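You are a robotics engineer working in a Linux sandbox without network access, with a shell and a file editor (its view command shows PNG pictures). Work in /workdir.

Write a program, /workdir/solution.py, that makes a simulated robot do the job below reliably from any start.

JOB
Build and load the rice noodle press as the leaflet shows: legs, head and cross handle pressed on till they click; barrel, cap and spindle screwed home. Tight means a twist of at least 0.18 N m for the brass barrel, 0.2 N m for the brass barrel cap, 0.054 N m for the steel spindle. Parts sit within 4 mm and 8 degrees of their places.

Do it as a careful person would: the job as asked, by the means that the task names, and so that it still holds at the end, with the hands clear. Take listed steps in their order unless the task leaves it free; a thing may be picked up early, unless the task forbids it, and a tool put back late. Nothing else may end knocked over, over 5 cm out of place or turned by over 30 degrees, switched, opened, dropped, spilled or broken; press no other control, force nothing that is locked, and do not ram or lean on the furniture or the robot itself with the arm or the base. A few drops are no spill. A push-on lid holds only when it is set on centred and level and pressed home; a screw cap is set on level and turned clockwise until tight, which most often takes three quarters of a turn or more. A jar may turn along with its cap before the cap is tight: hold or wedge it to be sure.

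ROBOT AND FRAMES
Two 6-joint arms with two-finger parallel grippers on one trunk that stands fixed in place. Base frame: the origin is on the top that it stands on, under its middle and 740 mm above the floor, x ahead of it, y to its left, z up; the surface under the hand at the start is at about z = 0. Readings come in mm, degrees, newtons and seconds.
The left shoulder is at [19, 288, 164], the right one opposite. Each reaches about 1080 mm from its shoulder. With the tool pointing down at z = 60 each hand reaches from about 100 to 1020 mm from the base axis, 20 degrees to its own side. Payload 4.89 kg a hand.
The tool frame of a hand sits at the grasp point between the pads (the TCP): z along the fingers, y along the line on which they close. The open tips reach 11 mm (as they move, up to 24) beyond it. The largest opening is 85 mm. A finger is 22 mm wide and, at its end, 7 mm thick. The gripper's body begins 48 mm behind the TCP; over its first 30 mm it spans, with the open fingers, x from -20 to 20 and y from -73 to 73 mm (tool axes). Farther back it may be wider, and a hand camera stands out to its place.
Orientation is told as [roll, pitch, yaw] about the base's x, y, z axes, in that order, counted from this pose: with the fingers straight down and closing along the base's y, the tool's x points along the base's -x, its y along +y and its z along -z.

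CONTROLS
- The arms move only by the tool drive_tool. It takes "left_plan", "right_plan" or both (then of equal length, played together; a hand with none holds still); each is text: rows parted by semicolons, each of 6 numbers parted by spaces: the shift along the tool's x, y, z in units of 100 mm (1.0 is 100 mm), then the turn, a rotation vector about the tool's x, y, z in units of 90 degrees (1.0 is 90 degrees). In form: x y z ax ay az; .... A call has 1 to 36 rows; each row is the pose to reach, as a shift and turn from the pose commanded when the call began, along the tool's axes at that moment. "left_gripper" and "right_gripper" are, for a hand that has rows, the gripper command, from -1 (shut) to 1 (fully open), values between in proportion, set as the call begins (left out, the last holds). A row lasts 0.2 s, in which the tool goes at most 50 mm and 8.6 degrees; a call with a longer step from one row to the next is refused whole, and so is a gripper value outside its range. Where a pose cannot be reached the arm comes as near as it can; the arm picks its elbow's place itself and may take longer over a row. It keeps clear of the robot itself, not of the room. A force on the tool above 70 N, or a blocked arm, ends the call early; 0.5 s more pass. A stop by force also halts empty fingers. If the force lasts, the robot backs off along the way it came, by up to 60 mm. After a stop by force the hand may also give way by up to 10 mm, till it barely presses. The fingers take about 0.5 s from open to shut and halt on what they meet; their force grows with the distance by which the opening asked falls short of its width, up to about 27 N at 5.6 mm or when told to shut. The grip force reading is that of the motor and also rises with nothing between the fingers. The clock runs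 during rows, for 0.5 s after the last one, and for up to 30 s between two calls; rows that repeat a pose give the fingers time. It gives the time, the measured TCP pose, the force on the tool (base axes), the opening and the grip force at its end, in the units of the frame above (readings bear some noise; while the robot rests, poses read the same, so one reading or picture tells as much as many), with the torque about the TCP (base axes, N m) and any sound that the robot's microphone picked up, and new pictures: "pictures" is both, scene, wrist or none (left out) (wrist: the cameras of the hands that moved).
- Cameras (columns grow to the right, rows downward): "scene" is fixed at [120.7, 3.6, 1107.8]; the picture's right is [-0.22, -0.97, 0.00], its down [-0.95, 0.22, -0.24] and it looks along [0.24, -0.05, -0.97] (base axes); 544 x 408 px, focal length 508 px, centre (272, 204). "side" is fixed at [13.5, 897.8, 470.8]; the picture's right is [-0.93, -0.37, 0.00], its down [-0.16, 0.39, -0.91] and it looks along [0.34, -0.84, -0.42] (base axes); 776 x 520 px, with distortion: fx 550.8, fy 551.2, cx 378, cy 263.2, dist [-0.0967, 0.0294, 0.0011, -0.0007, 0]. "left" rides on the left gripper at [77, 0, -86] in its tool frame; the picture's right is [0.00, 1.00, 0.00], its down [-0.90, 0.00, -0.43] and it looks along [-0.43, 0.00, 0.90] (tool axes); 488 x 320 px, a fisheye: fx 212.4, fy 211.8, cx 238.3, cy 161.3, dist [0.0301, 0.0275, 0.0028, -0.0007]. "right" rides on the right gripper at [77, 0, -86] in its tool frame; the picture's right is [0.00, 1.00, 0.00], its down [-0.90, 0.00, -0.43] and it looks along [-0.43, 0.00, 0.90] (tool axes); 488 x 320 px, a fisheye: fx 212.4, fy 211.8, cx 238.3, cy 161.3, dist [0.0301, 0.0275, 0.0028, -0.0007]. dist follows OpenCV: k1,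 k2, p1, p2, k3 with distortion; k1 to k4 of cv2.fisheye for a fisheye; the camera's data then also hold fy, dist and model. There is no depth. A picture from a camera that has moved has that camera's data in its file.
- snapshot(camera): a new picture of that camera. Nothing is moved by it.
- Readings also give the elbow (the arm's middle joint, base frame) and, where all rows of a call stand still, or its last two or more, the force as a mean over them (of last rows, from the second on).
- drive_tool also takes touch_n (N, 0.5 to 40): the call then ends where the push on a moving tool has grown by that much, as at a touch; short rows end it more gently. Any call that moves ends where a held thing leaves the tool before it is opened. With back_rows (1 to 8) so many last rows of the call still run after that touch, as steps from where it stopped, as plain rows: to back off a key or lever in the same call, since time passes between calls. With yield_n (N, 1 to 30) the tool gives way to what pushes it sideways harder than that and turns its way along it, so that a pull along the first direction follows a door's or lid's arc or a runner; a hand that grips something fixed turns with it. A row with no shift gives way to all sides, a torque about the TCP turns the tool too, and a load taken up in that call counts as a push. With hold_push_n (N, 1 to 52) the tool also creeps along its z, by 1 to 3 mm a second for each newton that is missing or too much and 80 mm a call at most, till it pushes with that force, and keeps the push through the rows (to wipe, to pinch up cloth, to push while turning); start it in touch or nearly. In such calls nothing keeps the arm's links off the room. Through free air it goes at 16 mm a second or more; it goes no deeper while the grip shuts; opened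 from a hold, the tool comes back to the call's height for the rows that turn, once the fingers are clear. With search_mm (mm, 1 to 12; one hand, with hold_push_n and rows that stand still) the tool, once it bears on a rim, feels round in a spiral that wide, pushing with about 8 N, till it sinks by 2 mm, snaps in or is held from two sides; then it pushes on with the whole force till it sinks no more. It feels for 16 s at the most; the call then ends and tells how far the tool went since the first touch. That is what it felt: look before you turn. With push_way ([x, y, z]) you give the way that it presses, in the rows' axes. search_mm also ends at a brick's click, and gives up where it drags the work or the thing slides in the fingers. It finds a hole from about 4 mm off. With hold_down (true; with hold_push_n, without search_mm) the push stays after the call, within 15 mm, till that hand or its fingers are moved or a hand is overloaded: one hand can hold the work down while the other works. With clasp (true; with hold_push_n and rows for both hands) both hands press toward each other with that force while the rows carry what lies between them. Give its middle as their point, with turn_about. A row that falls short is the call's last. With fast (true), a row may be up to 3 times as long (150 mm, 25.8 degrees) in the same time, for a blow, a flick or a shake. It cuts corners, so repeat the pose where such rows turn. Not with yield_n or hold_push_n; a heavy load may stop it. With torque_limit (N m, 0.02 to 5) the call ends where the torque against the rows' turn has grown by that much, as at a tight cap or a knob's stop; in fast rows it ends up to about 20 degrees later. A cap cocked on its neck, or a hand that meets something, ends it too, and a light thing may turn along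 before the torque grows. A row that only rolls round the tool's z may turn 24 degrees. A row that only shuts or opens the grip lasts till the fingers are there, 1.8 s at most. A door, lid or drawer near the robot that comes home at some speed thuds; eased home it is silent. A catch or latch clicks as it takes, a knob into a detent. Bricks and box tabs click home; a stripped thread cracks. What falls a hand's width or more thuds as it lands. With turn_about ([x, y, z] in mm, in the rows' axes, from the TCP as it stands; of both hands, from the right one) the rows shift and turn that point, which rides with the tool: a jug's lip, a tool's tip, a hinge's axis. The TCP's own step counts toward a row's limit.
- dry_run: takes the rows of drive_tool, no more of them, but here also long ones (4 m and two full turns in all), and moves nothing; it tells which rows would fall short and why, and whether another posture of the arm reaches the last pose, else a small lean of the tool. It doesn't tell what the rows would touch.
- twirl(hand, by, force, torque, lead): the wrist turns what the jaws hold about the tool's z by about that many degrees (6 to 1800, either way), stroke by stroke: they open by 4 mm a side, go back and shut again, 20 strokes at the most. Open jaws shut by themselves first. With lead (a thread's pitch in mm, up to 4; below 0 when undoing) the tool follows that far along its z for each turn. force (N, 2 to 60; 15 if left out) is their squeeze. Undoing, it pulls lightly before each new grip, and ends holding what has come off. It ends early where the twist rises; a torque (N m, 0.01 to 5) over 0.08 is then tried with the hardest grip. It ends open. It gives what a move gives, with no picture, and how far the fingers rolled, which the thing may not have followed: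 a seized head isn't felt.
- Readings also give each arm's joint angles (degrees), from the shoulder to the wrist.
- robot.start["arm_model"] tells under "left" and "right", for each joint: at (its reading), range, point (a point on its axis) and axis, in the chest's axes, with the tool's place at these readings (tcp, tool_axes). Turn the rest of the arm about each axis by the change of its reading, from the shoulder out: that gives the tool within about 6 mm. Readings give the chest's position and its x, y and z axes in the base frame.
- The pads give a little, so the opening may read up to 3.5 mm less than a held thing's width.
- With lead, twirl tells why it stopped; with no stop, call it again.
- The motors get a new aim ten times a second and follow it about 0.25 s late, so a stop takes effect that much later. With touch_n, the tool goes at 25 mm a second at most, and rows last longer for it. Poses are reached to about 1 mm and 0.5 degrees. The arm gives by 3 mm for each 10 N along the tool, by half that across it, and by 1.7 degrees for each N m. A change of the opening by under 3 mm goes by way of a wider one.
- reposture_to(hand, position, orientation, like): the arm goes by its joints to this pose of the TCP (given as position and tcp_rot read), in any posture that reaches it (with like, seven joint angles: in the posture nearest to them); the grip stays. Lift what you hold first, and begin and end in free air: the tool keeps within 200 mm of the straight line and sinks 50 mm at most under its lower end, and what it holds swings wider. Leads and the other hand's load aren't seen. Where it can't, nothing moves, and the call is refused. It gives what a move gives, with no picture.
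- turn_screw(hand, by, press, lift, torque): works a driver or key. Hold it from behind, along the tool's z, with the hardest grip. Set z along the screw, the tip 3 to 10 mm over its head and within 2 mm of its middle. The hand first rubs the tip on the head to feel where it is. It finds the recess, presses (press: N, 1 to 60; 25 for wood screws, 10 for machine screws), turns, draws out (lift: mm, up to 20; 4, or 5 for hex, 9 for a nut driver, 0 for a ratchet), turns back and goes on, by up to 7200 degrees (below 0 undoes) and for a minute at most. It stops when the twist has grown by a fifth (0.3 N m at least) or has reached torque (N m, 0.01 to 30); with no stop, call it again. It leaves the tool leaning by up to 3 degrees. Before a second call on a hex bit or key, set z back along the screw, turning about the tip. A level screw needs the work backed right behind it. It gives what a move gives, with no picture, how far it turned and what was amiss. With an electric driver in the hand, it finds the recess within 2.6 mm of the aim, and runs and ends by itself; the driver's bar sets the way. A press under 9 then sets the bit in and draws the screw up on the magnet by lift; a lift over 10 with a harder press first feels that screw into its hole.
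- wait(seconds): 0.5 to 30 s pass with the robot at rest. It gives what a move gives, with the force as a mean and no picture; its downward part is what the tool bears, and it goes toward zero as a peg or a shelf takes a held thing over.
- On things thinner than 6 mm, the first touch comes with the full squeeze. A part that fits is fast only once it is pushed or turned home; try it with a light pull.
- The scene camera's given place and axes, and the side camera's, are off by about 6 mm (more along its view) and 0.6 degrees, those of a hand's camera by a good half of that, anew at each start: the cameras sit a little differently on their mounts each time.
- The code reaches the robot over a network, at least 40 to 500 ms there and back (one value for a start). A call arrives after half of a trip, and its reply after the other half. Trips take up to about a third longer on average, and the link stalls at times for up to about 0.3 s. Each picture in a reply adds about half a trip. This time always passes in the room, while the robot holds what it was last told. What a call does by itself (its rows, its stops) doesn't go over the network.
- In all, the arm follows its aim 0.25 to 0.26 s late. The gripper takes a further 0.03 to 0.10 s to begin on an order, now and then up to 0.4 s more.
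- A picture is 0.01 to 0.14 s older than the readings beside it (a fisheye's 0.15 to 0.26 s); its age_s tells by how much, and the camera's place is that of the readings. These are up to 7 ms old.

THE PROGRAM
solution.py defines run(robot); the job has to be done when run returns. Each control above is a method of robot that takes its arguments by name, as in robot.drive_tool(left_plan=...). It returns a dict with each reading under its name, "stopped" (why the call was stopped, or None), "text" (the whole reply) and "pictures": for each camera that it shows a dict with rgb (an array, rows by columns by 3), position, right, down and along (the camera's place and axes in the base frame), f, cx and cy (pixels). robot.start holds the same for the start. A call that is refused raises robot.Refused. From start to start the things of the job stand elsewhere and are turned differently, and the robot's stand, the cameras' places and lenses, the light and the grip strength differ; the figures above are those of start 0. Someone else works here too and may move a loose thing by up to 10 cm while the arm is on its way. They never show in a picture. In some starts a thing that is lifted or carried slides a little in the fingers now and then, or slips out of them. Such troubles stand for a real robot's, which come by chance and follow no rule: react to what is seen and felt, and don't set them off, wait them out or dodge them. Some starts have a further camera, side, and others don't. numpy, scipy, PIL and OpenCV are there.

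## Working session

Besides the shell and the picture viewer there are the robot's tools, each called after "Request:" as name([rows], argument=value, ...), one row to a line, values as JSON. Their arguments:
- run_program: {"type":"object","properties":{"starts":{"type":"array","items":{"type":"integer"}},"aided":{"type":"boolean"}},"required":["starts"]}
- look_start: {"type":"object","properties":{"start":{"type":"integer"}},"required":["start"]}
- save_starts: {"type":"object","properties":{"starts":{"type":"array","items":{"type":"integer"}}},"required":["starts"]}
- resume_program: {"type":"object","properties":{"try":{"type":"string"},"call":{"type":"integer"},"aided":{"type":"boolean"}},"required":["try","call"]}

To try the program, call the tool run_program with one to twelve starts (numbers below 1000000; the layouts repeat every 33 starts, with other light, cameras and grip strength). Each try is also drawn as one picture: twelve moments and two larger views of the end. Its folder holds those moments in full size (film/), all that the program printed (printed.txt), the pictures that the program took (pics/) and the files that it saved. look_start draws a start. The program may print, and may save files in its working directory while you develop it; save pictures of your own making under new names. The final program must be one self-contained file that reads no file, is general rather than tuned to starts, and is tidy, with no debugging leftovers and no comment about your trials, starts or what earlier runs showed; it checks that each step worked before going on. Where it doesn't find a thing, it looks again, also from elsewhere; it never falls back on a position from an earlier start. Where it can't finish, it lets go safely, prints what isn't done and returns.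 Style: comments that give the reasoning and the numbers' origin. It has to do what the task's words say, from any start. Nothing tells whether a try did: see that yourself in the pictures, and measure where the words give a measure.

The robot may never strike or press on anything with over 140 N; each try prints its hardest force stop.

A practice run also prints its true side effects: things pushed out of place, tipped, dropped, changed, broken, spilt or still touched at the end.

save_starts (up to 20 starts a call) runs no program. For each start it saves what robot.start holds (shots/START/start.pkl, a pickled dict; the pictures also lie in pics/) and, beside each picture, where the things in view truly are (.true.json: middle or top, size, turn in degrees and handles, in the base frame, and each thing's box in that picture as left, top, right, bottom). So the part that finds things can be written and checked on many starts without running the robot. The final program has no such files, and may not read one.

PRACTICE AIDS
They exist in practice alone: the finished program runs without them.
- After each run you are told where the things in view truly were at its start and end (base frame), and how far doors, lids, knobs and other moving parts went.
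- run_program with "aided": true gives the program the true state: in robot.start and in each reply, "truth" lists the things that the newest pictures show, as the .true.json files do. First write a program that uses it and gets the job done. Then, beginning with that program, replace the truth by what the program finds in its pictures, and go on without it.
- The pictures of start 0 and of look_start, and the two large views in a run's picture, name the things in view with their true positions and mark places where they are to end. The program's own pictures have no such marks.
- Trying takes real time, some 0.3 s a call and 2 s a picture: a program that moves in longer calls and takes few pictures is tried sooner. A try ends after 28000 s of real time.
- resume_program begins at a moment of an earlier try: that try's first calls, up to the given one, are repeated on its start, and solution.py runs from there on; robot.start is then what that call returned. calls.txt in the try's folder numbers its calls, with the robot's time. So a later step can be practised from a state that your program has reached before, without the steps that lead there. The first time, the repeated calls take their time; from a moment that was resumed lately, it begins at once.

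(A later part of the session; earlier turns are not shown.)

```bash
cd /workdir && cat src/s6_job.py
```

```text
# ---------------------------------------------------------------------------------- the bench

# Tool place, pitch and yaw for the right hand's first look round; the left hand's are mirrored.
# The last two turn the camera about, which shows up the error of its mount.
SURVEY = [((440, -325, 260), 5, 0), ((370, -320, 220), 30, 0), ((350, -220, 220), 30, 0),
          ((420, -200, 250), 0, 0), ((350, -110, 220), 30, 0), ((400, -60, 250), 0, 0),
          ((330, -60, 160), -10, -70), ((330, -60, 160), 10, 130)]
LEGS = ("leg 1", "leg 2", "leg 3")
# The boards have holders for these parts; they are looked for there first.
POSTS = [*zip(LEGS, ["left board"] * 3, HOLDERS),
         ("disc", "right board", DISC_POST), ("handle", "right board", HANDLE_POST)]
LEAFLET_ORDER = (*LEGS, "dish", "head", "disc", "barrel", "dough", "piston", "cap", "spindle", "handle")


def kind_of(name):
    return "leg" if name in LEGS else name


class Bench:
    """Keeps track of where things are, by looking with the hands' cameras."""

    def __init__(self, robot):
        self.room, self.readings = Room(), dict(robot.start, clicked=0)
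        self.things = self.room.things
        self.arms = [Arm(robot, side, self.room, self.readings) for side in SIDES]
        self.arms[0].other, self.arms[1].other = self.arms[::-1]
        self.built = {}  # the parts in the press, with their poses on the base
        self.doubted, self.fallen = set(), set()
        self.overview = []

    def others(self, name):
        return [thing for other, thing in self.things.items() if other not in self.doubted | {name}]

    def sweep(self, offset=0 * Z):
        views = []
        for arm in self.arms[::-1]:
            for place, pitch, yaw in SURVEY:
                mirror = MIRROR[arm.side]
                pose = tool_pose((place + offset) * mirror, 0, pitch, yaw * mirror[1])
                joints = solve_arm(arm.side, pose)
                if joints is None:
                    continue
                slack, things, _ = arm.clearance(joints, FULL_OPEN, planning=True)
                if slack[0] > 0 and things[0] > 25:
                    views.append(arm.look_from(pose))
        return views

    def votes(self, views, centre=400 * X, reach=900.0):
        """Votes over the table round a centre, and how likely a thing is at each of their places."""
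        low = np.maximum(centre - reach, (30, self.room.right_edge, 0))
        high = np.minimum(centre + reach, (BACK_WALL, self.room.left_edge + 80, 0))
        votes = Votes(views, (*low[:2], 3), (*high[:2], 88), 4)
        places = votes.points[1]
        # Close to the wall or the leaflet, pale votes are most likely their own.
        return votes, np.clip(self.room.fixed_distance(places) / 30 - 0.3, 0, 1) \
            * (places[..., 1] < self.room.left_edge + 10) * (foot_distance(places) > FOOT_RADIUS)

    def find_leaflet(self, views):
        leaflet = find("leaflet", Votes(views, (400, -480, 10), (760, 480, 270), 12), [])
        if leaflet:
            self.things["leaflet"] = leaflet

    def survey(self):
        views = self.overview = self.sweep()
        for arm in self.arms:
            learn_table_colour([view for view in views if view.camera is arm.camera])
        self.room.right_edge, self.room.left_edge = table_edges(views)
        self.find_leaflet(views)
        # The base and the boards are plain enough to be found with the cameras as given. Fitted in
        # all views at once, they show the error of the mounts; then they are found anew.
        for least in (0.1, FAIR_SCORE):
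            votes, allowed = self.votes(views)
            y = votes.points[0, ..., 1]
            found = {name: find(name, votes, self.others(name), allowed * side, least=least)
                     for name, side in (("base", True), ("left board", y > 0), ("right board", y < 0))}
            adjust([thing for thing in found.values() if thing], views,
                   cameras=[arm.camera for arm in self.arms], blurs=(4, 2, 1, 0.6))
        for name, thing in found.items():
            self.take_note(name, thing)
        for name, board, post in POSTS:
            if board in self.things:
                kind = kind_of(name)
                thing = Thing(kind, self.things[board].pose @ post @ shift(0, 0, POST_LEVELS[kind]))
                thing.views, near = list(views), nearest_views(thing, views, 4)
                adjust([thing], near, self.others(name))
                if rate(thing, near, self.others(name)) > FAIR_SCORE:
                    self.take_note(name, thing)
        # Large and distinct parts first, so that their votes don't mislead the search for the rest.
        for name in ("head", "dish", "barrel", "cap", "disc", "handle", "piston", "dough", "spindle",
                     *LEGS):
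            if name not in self.things:
                self.take_note(name, find(kind_of(name), votes, self.others(name), allowed))

    def take_note(self, name, thing):
        """Keeps a thing's new pose, or with None comes to doubt the old. Returns which it was."""
        if thing is None:
            self.doubted.add(name)
            return False
        self.doubted.discard(name)
        old = self.things.get(name)
        if name == "base" and old:  # keep the sockets' numbers
            change = yaw_of(inverse(old.pose) @ thing.pose)
            thing.pose = thing.pose @ turn((wrap(change, 120) - change) * Z)
            for part, place in self.built.items():
                self.things[part].pose = thing.pose @ place
        elif thing.kind in ("barrel", "dough", "piston") and tilt_of(thing.pose) > 45:
            # The ends look alike. What has toppled points away from where it stood, or from the
            # board over whose edge it went.
            stood = old or self.things.get("left board" if thing.centre[1] > 0 else "right board", thing)
            top = old.pose[:3, 2] if old and tilt_of(old.pose) > 45 else thing.centre - stood.centre
            if thing.pose[:3, 2] @ (top * (X + Y)) < 0:
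                thing.pose = end_over_end(thing)
        self.things[name] = thing
        return True

    def look_at(self, target, views=(), distance=205.0, along=None):
        """A new view of the target from another direction than these views have, in a list."""
        seen_from = [unit(target - view.eye) for view in views]
        arms = [arm for arm in self.arms if arm.load] or self.arms
        choices = [(*arm.viewpoint(target, seen_from, distance, along), arm) for arm in arms]
        _, pose, arm = min(choices, key=lambda choice: choice[0])
        return [] if pose is None else [arm.look_from(pose)]

    def search_round(self, name, centre, reach, rounds):
        """Looks for a thing round a point, from two new sides in each round."""
        views = []
        for k in range(rounds):
            for _ in range(2):
                views += self.look_at(centre * (X + Y) + 20 * Z, views, 175 + reach / 2 + 40 * k)
            votes, allowed = self.votes(views, centre, reach + 60 * k)
            if views and self.take_note(name, find(kind_of(name), votes, self.others(name), allowed,
                                                   name in self.fallen)):
                return True
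        return False

    def search(self, name):
        """Looks for a thing round its last place; then all over the bench, and from near at
        whatever has its colour there."""
        kind, old, tried = kind_of(name), self.things.get(name), []
        if old and self.search_round(name, old.centre, 130 + old.radius, 2):
            return
        for offset in (0 * Z, np.array([40, -50, 30]), np.array([-20, 50, -20])):
            views = self.sweep(offset) if old or offset.any() else self.overview
            self.find_leaflet(views)  # a falling part may have pushed it back
            votes, allowed = self.votes(views)
            if self.take_note(name, find(kind, votes, self.others(name), allowed, name in self.fallen)):
                return
            seeds = votes.seeds(kind, resting_poses(kind, name in self.fallen), allowed, self.others(name))
            new = (seed for seed in seeds if all(gap(seed.pose, pose) > 70 for pose in tried))
            for seed in itertools.islice(new, 3):
                tried.append(seed.pose)
                if self.search_round(name, seed.centre, 40 + seed.radius, 1):
                    return
        raise Lost(f"the {name} is nowhere to be seen")

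    def clear_doubts(self):
        for name in sorted(self.doubted, key=lambda name: (name not in FIXTURES, name)):
            self.search(name)

    def inspect(self, name):
        """Two near views from different sides tell how a leaning or lying part really lies."""
        thing, views = self.things[name], []
        for _ in range(2):
            views += self.look_at(thing.centre, views)
        if views:
            votes, allowed = self.votes(views, thing.centre, thing.radius + 30)
            fits = [fit_from(thing, views, self.others(name)),
                    find(thing.kind, votes, self.others(name), allowed, name in self.fallen)]
            if name in LEGS and tilt_of(thing.pose) > 45:  # only its thicker pin clicks into the base
                fits.append(fit_from(Thing("leg", end_over_end(fits[0])), views, self.others(name)))
            fits = [fit for fit in fits if fit is not None and fit.score > FAIR_SCORE]
            if self.take_note(name, max(fits, key=lambda fit: fit.weight, default=None)):
                if name == "handle":
                    self.find_socket()
                if name == "barrel" and tilt_of(self.things[name].pose) > 45:
                    self.find_top()
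        self.things[name].inspected = True

    def find_top(self):
        """Only the barrel's top takes the cap, and a fall may have turned it end over end."""
        barrel = self.things["barrel"]
        aside = unit(np.cross(Z, barrel.pose[:3, 2]))
        views = [view for way in (0.45, 0, -0.45)
                 for view in self.look_at(barrel.centre, distance=185, along=way * aside - Z)]
        adjust([barrel], views, self.others("barrel"), blurs=(1.0, 0.6))
        if sum(rib_offsets(barrel, views)) < -0.15:
            barrel.pose = end_over_end(barrel)

    def find_socket(self):
        """The handle's outline hardly tells which way up it lies; the dark socket in its foot does,
        seen from either side of the bar. If that shows nowhere, it is underneath."""
        handle, others = self.things["handle"], self.others("handle")
        bar = handle.pose[:3, 0]
        aside, level = unit(np.cross(Z, bar)), shift(handle.centre)
        level[:3, :3] = np.array([bar, aside, np.cross(bar, aside)]).T
        views = [view for way in (aside, -aside) for view in self.look_at(handle.centre, along=way - Z)]
        trials = [Thing("handle", level @ turn(roll * X) @ shift(-handle.high / 2 * Z))
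                  for roll in (0, 90, 180, 270)]
        for trial in trials:
            trial.play, trial.views = np.diag([2, 2, 2, 1, 1, 3]), views + handle.views
            adjust([trial], views + nearest_views(trial, handle.views, 2), others)
        # A true socket gives 0.05 or more in each view that faces it; plain brass hardly ever does.
        darkness = [min(socket_darkness(trial, views), default=0) for trial in trials]
        self.things["handle"] = trials[np.argmax([0.03, *darkness[1:]])]

    def as_seen(self, name, view):
        """The thing as this view alone places it, within a few mm of where it was; or None if
        too little of it would show."""
        thing, others = self.things[name], self.others(name)
        scans = scans_of(thing, [view], others, 2)
        if not scans or scans[0].count < 25 or scans[0].share < (0.25 if thing.kind in FIXTURES else 0.45):
            return None
        trial = Thing(thing.kind, thing.pose)
        slide(trial, [view], others, grid(6, 6, 0, 2))
        adjust([trial], [view], others, blurs=(1.5, 0.7))
        rate(trial, [view], others)
        return trial

    def confirm(self, name, view):
        """Refines a thing's pose with a new view, or comes to doubt it. While it hasn't moved, the
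        older views still hold."""
        thing, others, trial = self.things[name], self.others(name), self.as_seen(name, view)
        if trial is None:
            return
        still = Thing(thing.kind, thing.pose)
        still.play, still.views, still.inspected = thing.play, [view, *thing.views], thing.inspected
        adjust([still], [view] + nearest_views(still, thing.views, 2), others, blurs=(1.0, 0.6))
        trial.play, trial.views = thing.play, [view]
        best = still if rate(still, [view], others) > 0.75 * trial.score else trial
        self.take_note(name, best if best.score > POOR_SCORE else None)

    def has_gone(self, name, view):
        trial = self.as_seen(name, view)
        return trial is not None and trial.score < NO_SCORE

    def check_neighbours(self, name, view):
        """Anything near enough to have been moved into the hand's way has to be where it was."""
        thing = self.things[name]
        for other, neighbour in list(self.things.items()):
            apart = np.linalg.norm(neighbour.centre - thing.centre) - neighbour.radius - thing.radius
            if other not in (name, "leaflet", *self.built) and apart < 130 and self.has_gone(other, view):
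                self.doubted.add(other)

    def fit_load(self, arm, view):
        """Measures how the part sits in the fingers, and returns whether the view shows that. The
        pads centre it between them; along them it is off a little, unless it has slid or swung."""
        thing, others = self.things[arm.load], self.others(arm.load)
        closing, axis = arm.pose[:3, 1], thing.pose[:3, 0 if arm.width == BAR_WIDTH else 2]
        pivot = apply(arm.pose, (0, 0, tip_reach(arm.opening) - 6))
        axes = np.array([unit(np.cross(closing, axis)), closing, axis])
        moves = np.block([[axes, np.zeros((3, 3))],
                          [np.radians(np.cross(axes, thing.centre - pivot)), axes]]).T
        steps = np.array(list(itertools.product(range(-6, 7, 2), [0], range(-8, 7, 2), [0],
                                                range(-9, 10, 3), [0]))) @ moves.T
        spin = 1.0 * (thing.kind in ("head", "handle", "dish"))
        nod = 3 if thing.kind == "dish" else 0.4  # only pinched at its wall

        def fitted(trial, spreads):
            trial.play = moves * spreads
            adjust([trial], [view], others)
            rate(trial, [view], others)
            return trial

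        sway = 0.6 if thing.kind == "barrel" else 1.5  # its foot hardly shows against the brass disc
        best = firm = fitted(Thing(thing.kind, thing.pose), (1, 0.3, 0.5, nod, sway, 2 * spin))
        for sinks, swings in (((0,), (0,)), ((0, 12, 24, 36), range(-45, 46, 15))):
            trials = [Thing(thing.kind, moved(thing.pose, pivot, np.r_[-sink * axis, swing * closing]))
< truncated lines 270-476 >
...wn on a free spot."""
        name, tool = arm.load, inverse(arm.hold)
        for places in handier_places(self.room, name) if place is None else ():
            places += [shift(0, 0, 10) @ other for other in places]  # should the fingers reach lower
            costs = place_costs(arm, name, places, tool, False)
            if np.isfinite(costs).any():
                place = places[np.argmin(costs + [5 * other[2, 3] for other in places])]
                break
        if place is None:
            raise Trouble(f"there is no room to put the {name} down")
        arm.travel(shift(0, 0, 60) @ place @ tool)
        self.check_hold(arm)
        self.fit_load(arm, arm.look())
        arm.line(shift(0, 0, 15) @ place @ inverse(arm.hold), 0.3)
        arm.line(shift(0, 0, -22) @ arm.aim, 0.06, touch_n=3)
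        self.let_go(arm)
        self.doubted.add(name)
        return False

    def check_seated(self, name, fast=True):
        """Looks whether the part that was let go at the press sits in its place. If it doesn't, it
        is noted where it is, or as lost. One that isn't fast counts as lying loose there."""
        views = [arm.look() for arm in self.arms if not arm.parked]
        if any(self.has_gone("base", view) for view in views):
            self.search("base")
        last, kind, others = self.things[name], kind_of(name), self.others(name)
        seat = self.nearest_seat(name, last.pose)
        place = self.things["base"].pose @ seat
        # Their mates centre most parts, and one that isn't in stands 7 mm higher at the least.
        within, slant = (6.5, 14) if kind == "dough" else (5, 9) if kind in SUNK else (4.5, 6)
        if kind == "dish":  # nothing centres it, so it is measured finely, from two sides
            views, within = views + self.look_at(place[:3, 3], views), min(3.5, 2.6 + 0.3 * self.goes)
        if kind == "dough" and all(angle_between(view.eye - place[:3, 3], Z) > 20 for view in views):
            views += self.look_at(place[:3, 3] + 60 * Z, along=-Z)
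        for attempt in range(4):
            seated = Thing(kind, place)
            seated.play = np.diag([2, 2, 2, 2, 2, 4])
            slide(seated, views, others, grid(yaw=20 * (kind == "handle")))
            adjust([seated], views, others)
            sits = rate(seated, views, others) > POOR_SCORE and tilt_of(seated.pose) < slant \
                and gap(seated.pose, place) < within
            best = seated
            if not sits or seated.score < 1.5 * FAIR_SCORE or not fast:
                tries = [Thing(kind, pose) for pose in caught_poses(last, place)]
                for near in sorted(tries, key=lambda near: -slide(near, views, others, grid(8, 8, 8)))[:3]:
                    near.play = LOOSE
                    adjust([near], views, others)
                    if rate(near, views, others) > FAIR_SCORE and near.weight > 1.3 * best.weight + 10:
                        best, sits = near, gap(near.pose, place) < within and tilt_of(near.pose) < slant
            if sits and fast:
                self.things[name], self.built[name] = Thing(kind, place), seat
                return True
            if best.score > FAIR_SCORE and len(views) > 1:
                self.things[name], best.play, best.inspected, best.views = best, LOOSE, True, views
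                if attempt > 1 or kind not in SUNK or gap(best.pose, place) > 45 or tilt_of(best.pose) > 22:
                    self.correct_aim(best, place)
                    return False
                self.press(best.centre + best.high[2] / 2 * Z, 4)  # it may just have caught on a rim
                views = []
            views += self.look_at(seated.centre, views)
        self.mislay(name)
        return False

    def correct_aim(self, thing, place):
        """A part that has caught on its mate's rim leans toward the hole; the cap, which goes over
        it, leans away. The next go aims 1 mm, the play between them, nearer to the true middle."""
        if 6 < tilt_of(thing.pose) < 50 and np.hypot(*(thing.centre - place[:3, 3])[:2]) < 12:
            way = unit(thing.pose[:3, 2] * (X + Y)) * (-1 if thing.kind == "cap" else 1)
            self.nudge = 0.7 * self.nudge + way

    def mislay(self, name):
        """The part has fallen; it will be looked for from the spot under its last place."""
        thing = self.things[name]
        thing.pose = shift(0, 0, -lowest(thing)) @ thing.pose
        self.doubted.add(name)
        self.fallen.add(name)

    def screwing_pose(self, arm, name, axis):
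        """The arm and the tool's pose, on the seated part, from which a whole stroke is free."""
        part, choices = PARTS[name], []
        for other in self.arms:
            starts = [axis @ grasp_pose(name, Grasp(part.holds[0], azimuth, 0, 0))
                      for azimuth in range(0, 360, 15)]
            rolls = [turn(angle * Z) for angle in np.linspace(0, STROKE + 20, 7)]
            ways = [[shift(0, 0, 60) @ start] + [start @ roll for roll in rolls] for start in starts]
            costs = ways_cost(other, ways, part.width + 10, (name,)) + 30 * (other is not arm)
            choices.append((costs.min(), other, starts[costs.argmin()]))
        cost, arm, start = min(choices, key=lambda choice: choice[0])
        if np.isinf(cost):
            raise Trouble(f"there is no room to turn the {name}")
        return arm, start

    def screw_home(self, arm, name):
        """Starts the thread as the part is held, then turns it stroke by stroke. Returns whether it
        came tight at the thread's end; if it jams before, it is turned out again."""
        part, thread, pose = PARTS[name], THREADS[name], self.things[name].pose
        middle = (pose[:2, 3] + self.things["base"].pose[:2, 3]) / 2
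        travel, turned, twist, tight = 360 * thread.turns, 0.0, 0.0, False
        rows = [pose @ turn(-angle * Z) @ inverse(pose) @ arm.aim
                for angle in np.linspace(0, FIRST_STROKE, 11)[1:]]
        if np.isfinite(ways_cost(arm, [[arm.aim, *rows[3::3]]], part.width, (name,), 0)[0]):
            arm.drive(rows, hold_push_n=4, push_way=arm.downward)
            turned = FIRST_STROKE
        turner, home = self.screwing_pose(arm, name, shift(*middle, part.seat))
        if turner is not arm or angle_between(arm.aim[:3, 2], -Z) > 4:
            self.let_go(arm)
            turner.travel(shift(0, 0, HOVER) @ home, part.width + GAPE)
            turner.line(shift(0, 0, (travel - turned) * thread.pitch / 360) @ home, 0.2, touch_n=6)
        arm, arm.load = turner, None

        def stroke(angle, squeeze):
            """Takes a new grip and turns; returns the twist at the end, or None with no grip."""
            start = shift(0, 0, max(0, travel - turned) * thread.pitch / 360) @ home
            start = start @ turn(max(0, -angle) * Z)
            arm.set_opening(part.width + 9)
            back = (solve_arm(arm.side, start)[5] - arm.joints[5]) * MIRROR[arm.side][1]
            arm.roll(back, arm.aim[2, 3] - start[2, 3])
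            if gap(arm.aim, start) > 2 or turn_between(start, arm.aim) > 1:
                arm.line(start, 0.2, rest=0)
            arm.settle(start)
            arm.set_opening(part.width - squeeze)
            if not self.holds(arm, part.width):
                return None
            arm.roll(angle, angle * thread.pitch / 360 + 1)  # 1 mm more keeps a push of 3 N on it
            return arm.twist(thread.tight / 2)

        while turned < 1.6 * travel and not tight:
            # Near the end the strokes are short: a long one against the stop would wring the legs.
            angle = np.clip(travel + 30 - turned, 30 if twist > 0.1 else 50, STROKE)
            # Short of a wide margin, the last strokes are made with the whole squeeze.
            squeeze, margin = (thread.squeeze, 0.06) if turned < travel else (WHOLE_SQUEEZE, 0.015)
            before, twist = twist, stroke(angle, squeeze)
            if twist is None:
                break
            # The twist sags by a fifth before it is read; two such readings in a row will do too.
            tight = twist > thread.tight + margin or min(before, twist) > max(0.8 * thread.tight, 0.07)
            turned += angle
        while tight and 0 < turned < 0.7 * travel and stroke(-STROKE, WHOLE_SQUEEZE) is not None:
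            turned -= STROKE
        self.things[name].pose = shift(*middle, part.seat + max(0, travel - turned) * thread.pitch / 360)
        arm.set_opening(part.width + 10)
        arm.back_off()
        return tight and turned > 0.7 * travel

    def press(self, point, force=7.0, way=-Z):
        """Presses on a point of the press with the shut finger tips; slowly, as the stop takes
        0.25 s. The hand comes and goes well clear of the handle. Returns whether it got there."""
        outward, choices = (point - self.things["base"].centre) * (X + Y), []
        exits = [90 * Z, 45 * (unit(outward) + Z)] if np.linalg.norm(outward) > 20 else [40 * Z]
        for arm in self.arms:
            for lean in (0, 12, 24, 36):
                nears = [shift(-(4 + lean / 4) * way) @ tool for tool in pointing_poses(point, lean)]
                paths = [[shift(share * out + back / 3 * Z) @ near @ shift(0, 0, -back)
                          for back, share in ((0, 0), (18, 0), (36, 0), (36, 0.4), (36, 1))]
                         for near in nears for out in exits]
                costs = ways_cost(arm, paths, 0) + lean
                for k in np.flatnonzero(np.isfinite(costs)):
                    far = np.abs(solve_arm(arm.side, paths[k][-1]) - arm.joints).max()
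                    cost = costs[k] + far / 4 + 15 * (not arm.other.parked) - 15 * (k % len(exits))
                    choices.append((cost, arm, paths[k]))
                if costs.min() < lean + 12:
                    break
        if not choices:
            return False
        _, arm, path = min(choices, key=lambda choice: choice[0])
        try:
            arm.travel(path[-1], 0)
        except Blocked:
            return False
        arm.play(path[::-1], 0.35)
        # Driven straight down, the yielding arm shoves outward with a quarter of its push.
        inward = unit((SHOULDER * MIRROR[arm.side] - point) * (X + Y))
        arm.line(shift(14 * (way - 0.17 * way[2] * inward)) @ path[0], 0.02, touch_n=force)
        arm.play([arm.aim, *path], 0.35)
        return True

    def unclick(self, force):
        """A head that has clicked on slightly twisted keeps the legs aslant, so that they can't
        click. A light push at the barrel's top, from two sides, undoes the joints under it."""
        radius = PARTS["cap" if "cap" in self.built else "barrel"].width / 2 + 9  # with half a finger
        base = self.things["base"].pose
        for side in (0, 180):
            for yaw in side + np.array([0, 30, -30, 60, -60, 90]):
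                outward = base[:3, :3] @ heading(yaw)
                if self.press(base[:3, 3] + radius * outward + 148 * Z, force, -outward):
                    break
        self.readings["clicked"] = max(self.readings["clicked"], int("handle" in self.built))

    def press_joints(self, check_all=False):
        """A push of 2 N from the side undoes a clicked joint, so screwing undoes most of them.
        Each takes again at about 5 N, but only if that goes straight through it. They are pressed
        in turn, the legs first, until the count says that all hold or a round has brought no gain.
        Returns whether all hold."""
        joints = [name for name in self.built if kind_of(name) in CLICKERS]
        spots = [apply(self.things[name].pose, self.things[name].high * Z) for name in joints]
        if "head" in joints:  # on its spokes
            spots[3:4] = [apply(self.things["head"].pose @ spoke, (50, 0, 8.7)) for spoke in SPOKES[::-1]]
        idle = 0
        for k, spot in enumerate(spots * 5):
            clicked = self.readings["clicked"] = min(self.readings["clicked"], len(joints))
            if clicked == len(joints) and k >= 6 * check_all or idle > len(spots):
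                break
            self.press(spot)
            idle = idle + 1 if self.readings["clicked"] == clicked else 0
        return self.readings["clicked"] >= len(joints)

    def secure_joints(self, last):
        """Presses the joints home. If the count stays short, one is stuck or a snap went unheard;
        both are put right by undoing them all and beginning again."""
        holds = self.press_joints(last)
        for force in (7, 8, 9, 9, 9)[:5 if last else "barrel" in self.built]:
            if not holds:
                self.unclick(force)
                holds = self.press_joints(last)
        return holds

    def free_hands(self, name, slipped):
        """After a go at a part has gone wrong: empties the hands and finds out where the part is.
        Returns whether it happens to sit in its place."""
        for arm in self.arms:
            arm.aim = arm.pose
        arm = next((arm for arm in self.arms if arm.load), None)
        if arm is None:
            self.doubted.add(name)
            return False
        arm.load = None if slipped else name
        if arm.pose[2, 3] < 300:
            arm.line(shift(0, 0, 30) @ arm.aim, 0.3)
        if not slipped:
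            return self.set_aside(arm)
        if np.hypot(*(self.things[name].centre - self.things["base"].centre)[:2]) < 90:
            arm.set_opening(FULL_OPEN)
            return self.check_seated(name, name not in THREADS)
        self.mislay(name)
        return False

    def fit_part(self, name):
        trouble, self.nudge = None, 0 * Z
        for self.goes in range(8):
            try:
                if trouble and self.free_hands(name, isinstance(trouble, Slipped)):
                    return
                trouble = None
                if self.put_in(name):
                    return
            except Lost:
                raise
            except Trouble as latest:
                trouble = latest
        raise trouble or Trouble(f"the {name} would not go into its place")

    def build(self):
        self.survey()
        for name in LEAFLET_ORDER:
            self.fit_part(name)
            # A joint that doesn't take now is pressed again after each of the later parts.
            holds = self.secure_joints(name == LEAFLET_ORDER[-1])
        if not holds:
            raise Trouble("by the sounds, a clicked joint is still loose")


def run(robot):
    job = Job(robot)
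    try:
        job.build()
    except Exception as trouble:  # whatever it is, the hands are to be left empty and clear
        missing = [name for name in LEAFLET_ORDER if name not in job.built]
        print(f"Not done: {trouble}. Not yet in the press: {', '.join(missing) or 'nothing'}.")
        with contextlib.suppress(Trouble):
            if any(arm.load for arm in job.arms):
                job.free_hands(missing[0], isinstance(trouble, Slipped))
    for arm in job.arms:
        with contextlib.suppress(Trouble):
            arm.park()
```

```bash
cd /workdir && sed -n 266,480p src/s6_job.py
```

```text
        sway = 0.6 if thing.kind == "barrel" else 1.5  # its foot hardly shows against the brass disc
        best = firm = fitted(Thing(thing.kind, thing.pose), (1, 0.3, 0.5, nod, sway, 2 * spin))
        for sinks, swings in (((0,), (0,)), ((0, 12, 24, 36), range(-45, 46, 15))):
            trials = [Thing(thing.kind, moved(thing.pose, pivot, np.r_[-sink * axis, swing * closing]))
                      for sink in sinks if sink < 0.6 * thing.high[2] for swing in swings]
            for trial in sorted(trials, key=lambda trial: -slide(trial, [view], others, steps))[:3]:
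                fitted(trial, (4, 0.3, 5, nod, 8, 3 * spin))
                if trial.score > max(FAIR_SCORE, 1.25 * firm.score + 0.1) and trial.weight > best.weight:
                    best = trial
            if best.score > POOR_SCORE:
                break
        thing.pose, thing.score = best.pose, best.score
        arm.hold = inverse(arm.pose) @ best.pose
        return best.score > NO_SCORE


# ---------------------------------------------------------------------------------- the job

STROKE = 174.0  # just under the half turn that one call can make
WHOLE_SQUEEZE = 11.0  # well past the 5.6 mm at which the fingers' force is at its most


def caught_poses(thing, place):
    """The poses, other than its place, in which a part that was let go may rest on the press."""
    poses = [moved(pose, thing.centre, np.r_[0, 0, 0, lean]) for pose in (place, thing.pose)
             for lean in (0 * Z, *15 * heading(np.arange(0, 360, 60)))]
    if thing.kind in SUNK:  # wedged aslant in its mate's mouth
        mouth = shift(*place[:2, 3], PARTS[thing.kind].rim + 5)
        poses += [mouth @ turn(45 * way) @ shift(-thing.high / 2 * Z)
                  for way in heading(np.arange(0, 360, 30))]
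    return poses


class Job(Bench):
    goes = 0  # how many goes at the present part have failed
    nudge = 0 * Z  # and what they have shown about the aim

    def seats(self, name):
        """The poses on the base that the part may take."""
        part = PARTS[kind_of(name)]
        # The leaflet shows the handle square to the line from the middle to one leg.
        frame = SOCKETS[LEGS.index(name)] if name in LEGS else turn(90 * Z * (name == "handle"))
        return [frame @ shift(0, 0, part.seat) @ turn(yaw * Z) for yaw in range(0, 360, part.symmetry)]

    def plan(self, name, shunned):
        """A move into the press; failing that, to a free spot where the part is handier.
        Returns the plan, or None, and whether it leads into the press."""
        thing = self.things[name]
        ends = [thing.pose]
        if thing.kind in REVERSIBLE:
            ends = [end for end in (thing.pose, end_over_end(thing)) if end[2, 2] > -0.5]
        for in_press in (True, False):
            for thing.pose in ends:
                seats = [self.things["base"].pose @ seat for seat in self.seats(name)]
                for places in [seats] if in_press else handier_places(self.room, name):
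                    plan = plan_move(self.arms, name, places, in_press, shunned)
                    if plan.arm:
                        return plan, in_press
        return None, False

    def shove(self, name):
        """Pushes a part that can't be grasped where it is into the open."""
        if name in self.fallen and self.room.fixed_distance(self.things[name].surface(4.0)).min() < 4:
            self.find_leaflet(self.sweep())
            if self.plan(name, ())[0]:
                return
        arm, start, end = plan_shove(self.arms, name)
        arm.travel(start @ shift(0, 0, -HOVER), 0)
        if arm.line(start, 0.15, touch_n=5)["arrived"]:
            arm.line(end, 0.07, touch_n=8)
        arm.back_off(50)
        self.doubted.add(name)

    def take(self, name):
        """Picks the part up and returns the plan that it is held for."""
        shunned, kind = [], kind_of(name)
        for _ in range(10):
            self.clear_doubts()
            if not self.things[name].inspected and (self.things[name].play is LOOSE or name in self.fallen):
                self.inspect(name)
                continue
            plan, in_press = self.plan(name, shunned)
            if plan is None:
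                self.shove(name)
                continue
            arm, grasp = plan.arm, grasp_pose(kind, plan.grasp)
            planned = self.things[name].pose @ grasp
            width = BAR_WIDTH if plan.grasp.hold in BAR_HOLDS else PARTS[kind].width
            try:
                arm.travel(planned @ shift(0, 0, -HOVER), width + GAPE)
            except Blocked:
                shunned.append((arm.side, plan.grasp.tilt))
                continue
            view = arm.look()
            self.confirm(name, view)
            self.check_neighbours(name, view)
            tool = self.things[name].pose @ grasp
            if self.doubted or gap(tool, planned) > 8 or np.isinf(pick_costs(arm, name, [tool])[0]):
                continue
            if self.grip(arm, tool, width):
                arm.load, arm.hold, arm.width = name, inverse(grasp), width
                self.things[name].views = []
                self.lift(arm)
                return plan, in_press
            arm.set_opening(width + GAPE)
            arm.back_off()
            shunned.append((arm.side, plan.grasp.tilt))
            self.doubted.add(name)
        raise Trouble(f"the {name} could not be picked up")

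    def grip(self, arm, tool, width):
        """Comes down round a part, feeling for anything in the way, and shuts the fingers."""
        arm.line(tool @ shift(0, 0, -HOVER + 15), 0.5, rest=0)
        if not arm.line(tool, 0.15, touch_n=6)["arrived"]:
            return False
        arm.settle(tool)
        arm.set_opening(0)
        return self.holds(arm, width)

    def lift(self, arm):
        """A part that lies against an arm's foot would catch on it, so it is drawn 20 mm clear."""
        rims = self.things[arm.load].surface(4.0)
        foot = SHOULDER * MIRROR["left" if rims[0, 1] > 0 else "right"]
        outward = min((rims - foot) * (X + Y), key=np.linalg.norm)
        aside = unit(outward) * max(0, FOOT_RADIUS + 20 - np.linalg.norm(outward))
        arm.line(shift((5 if aside.any() else 20) * Z + aside) @ arm.aim, 0.2, rest=0)
        arm.line(shift(0, 0, 70) @ arm.aim, 0.5)
        self.check_hold(arm)

    def holds(self, arm, width):
        # Empty fingers read 0.2 mm, the dish's wall 4; the pads give by up to 3.5 mm.
        return abs(arm.opening - width) < 3.5 if width else 1.2 < arm.opening < 8

    def check_hold(self, arm):
        if not self.holds(arm, arm.width):
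            raise Slipped(f"the {arm.load} has slipped out of the fingers")

    def let_go(self, arm):
        arm.load = None
        arm.set_opening(arm.width + (GAPE if arm.width == 0 else 10))
        arm.back_off()

    def bring(self, arm, name, seat):
        """Carries the part to just over its mate; returns the tool's pose with the part seated."""
        part = PARTS[kind_of(name)]
        for _ in range(4):
            planned = self.things["base"].pose @ seat @ inverse(arm.hold)
            arm.travel(shift(0, 0, part.rim - part.seat + 45) @ planned)
            self.check_hold(arm)
            view = arm.look()
            if not self.fit_load(arm, view) and self.goes < 2:
                raise Trouble(f"the {name} is not in the fingers as it was taken")
            self.confirm("base", view)
            self.clear_doubts()
            base = self.things["base"].pose
            seated = shift(self.nudge) @ base @ seat @ inverse(arm.hold)
            if gap(seated, planned) < 8 and turn_between(seated, planned) < 8:
                near = shift(0, 0, part.rim - part.seat + 5) @ seated
                arm.line(shift(0, 0, 12) @ near, 0.3, rest=0)
                if arm.line(near, 0.1, touch_n=4)["arrived"]:
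                    arm.settle(near, 0.45)
                return seated
            seats = self.seats(name)
            costs = place_costs(arm, name, [base @ other for other in seats], inverse(arm.hold), True)
            if np.isinf(costs).all():
                raise Trouble(f"the {name} can't be put in as it is held")
            seat = seats[np.argmin(costs + [0.2 * turn_between(seat, other) for other in seats])]
        raise Trouble("the press is not where it was seen")

    def lower(self, arm, seated):
        """Lowers the part until it touches or is as deep as the fingers can take it. If it bears
        on the rim, it feels for the hole. Returns whether it is in."""
        kind = kind_of(arm.load)
        goal = seated[2, 3] + let_go_height(kind, inverse(arm.hold)) - PARTS[kind].seat
        touch, slack = 12 if kind in CLICKERS else 4, 6 if kind == "dish" else 3
        arm.line(shift(0, 0, goal - 3 - arm.pose[2, 3]) @ arm.aim, 0.06, touch_n=touch)
        if arm.pose[2, 3] > goal + slack and kind != "dish":
            arm.drive([arm.aim] * 3, hold_push_n=max(touch, 9), search_mm=3.5, push_way=arm.downward)
            if kind == "barrel":  # if it has given way in the fingers, it would topple off the rim
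                self.fit_load(arm, arm.look())
                barrel = self.things[kind].pose
                if tilt_of(barrel) > 5 or barrel[2, 3] > PARTS[kind].rim - 0.5:
                    return False
        self.check_hold(arm)
        return arm.pose[2, 3] < goal + slack

    def put_in(self, name):
        """One go at bringing a part from the bench into its place. Returns whether it is there."""
        plan, in_press = self.take(name)
        arm = plan.arm
        if not in_press:
            return self.set_aside(arm, plan.place)
        seat = self.nearest_seat(name, plan.place)
        for _ in range(3):
            if self.lower(arm, self.bring(arm, name, seat)):
                break
            seat = self.nearest_seat(name, self.things[name].pose)
            arm.line(shift(0, 0, 30) @ arm.aim, 0.2)
        else:
            return self.set_aside(arm)
        if name in THREADS:
            return self.check_seated(name, self.screw_home(arm, name))
        self.let_go(arm)
        return self.check_seated(name)

    def nearest_seat(self, name, pose):
        on_base = inverse(self.things["base"].pose) @ pose
        return min(self.seats(name), key=lambda seat: turn_between(seat, on_base))

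    def set_aside(self, arm, place=None):
        """Puts the held part down on a free spot."""
        name, tool = arm.load, inverse(arm.hold)
        for places in handier_places(self.room, name) if place is None else ():
            places += [shift(0, 0, 10) @ other for other in places]  # should the fingers reach lower
            costs = place_costs(arm, name, places, tool, False)
```

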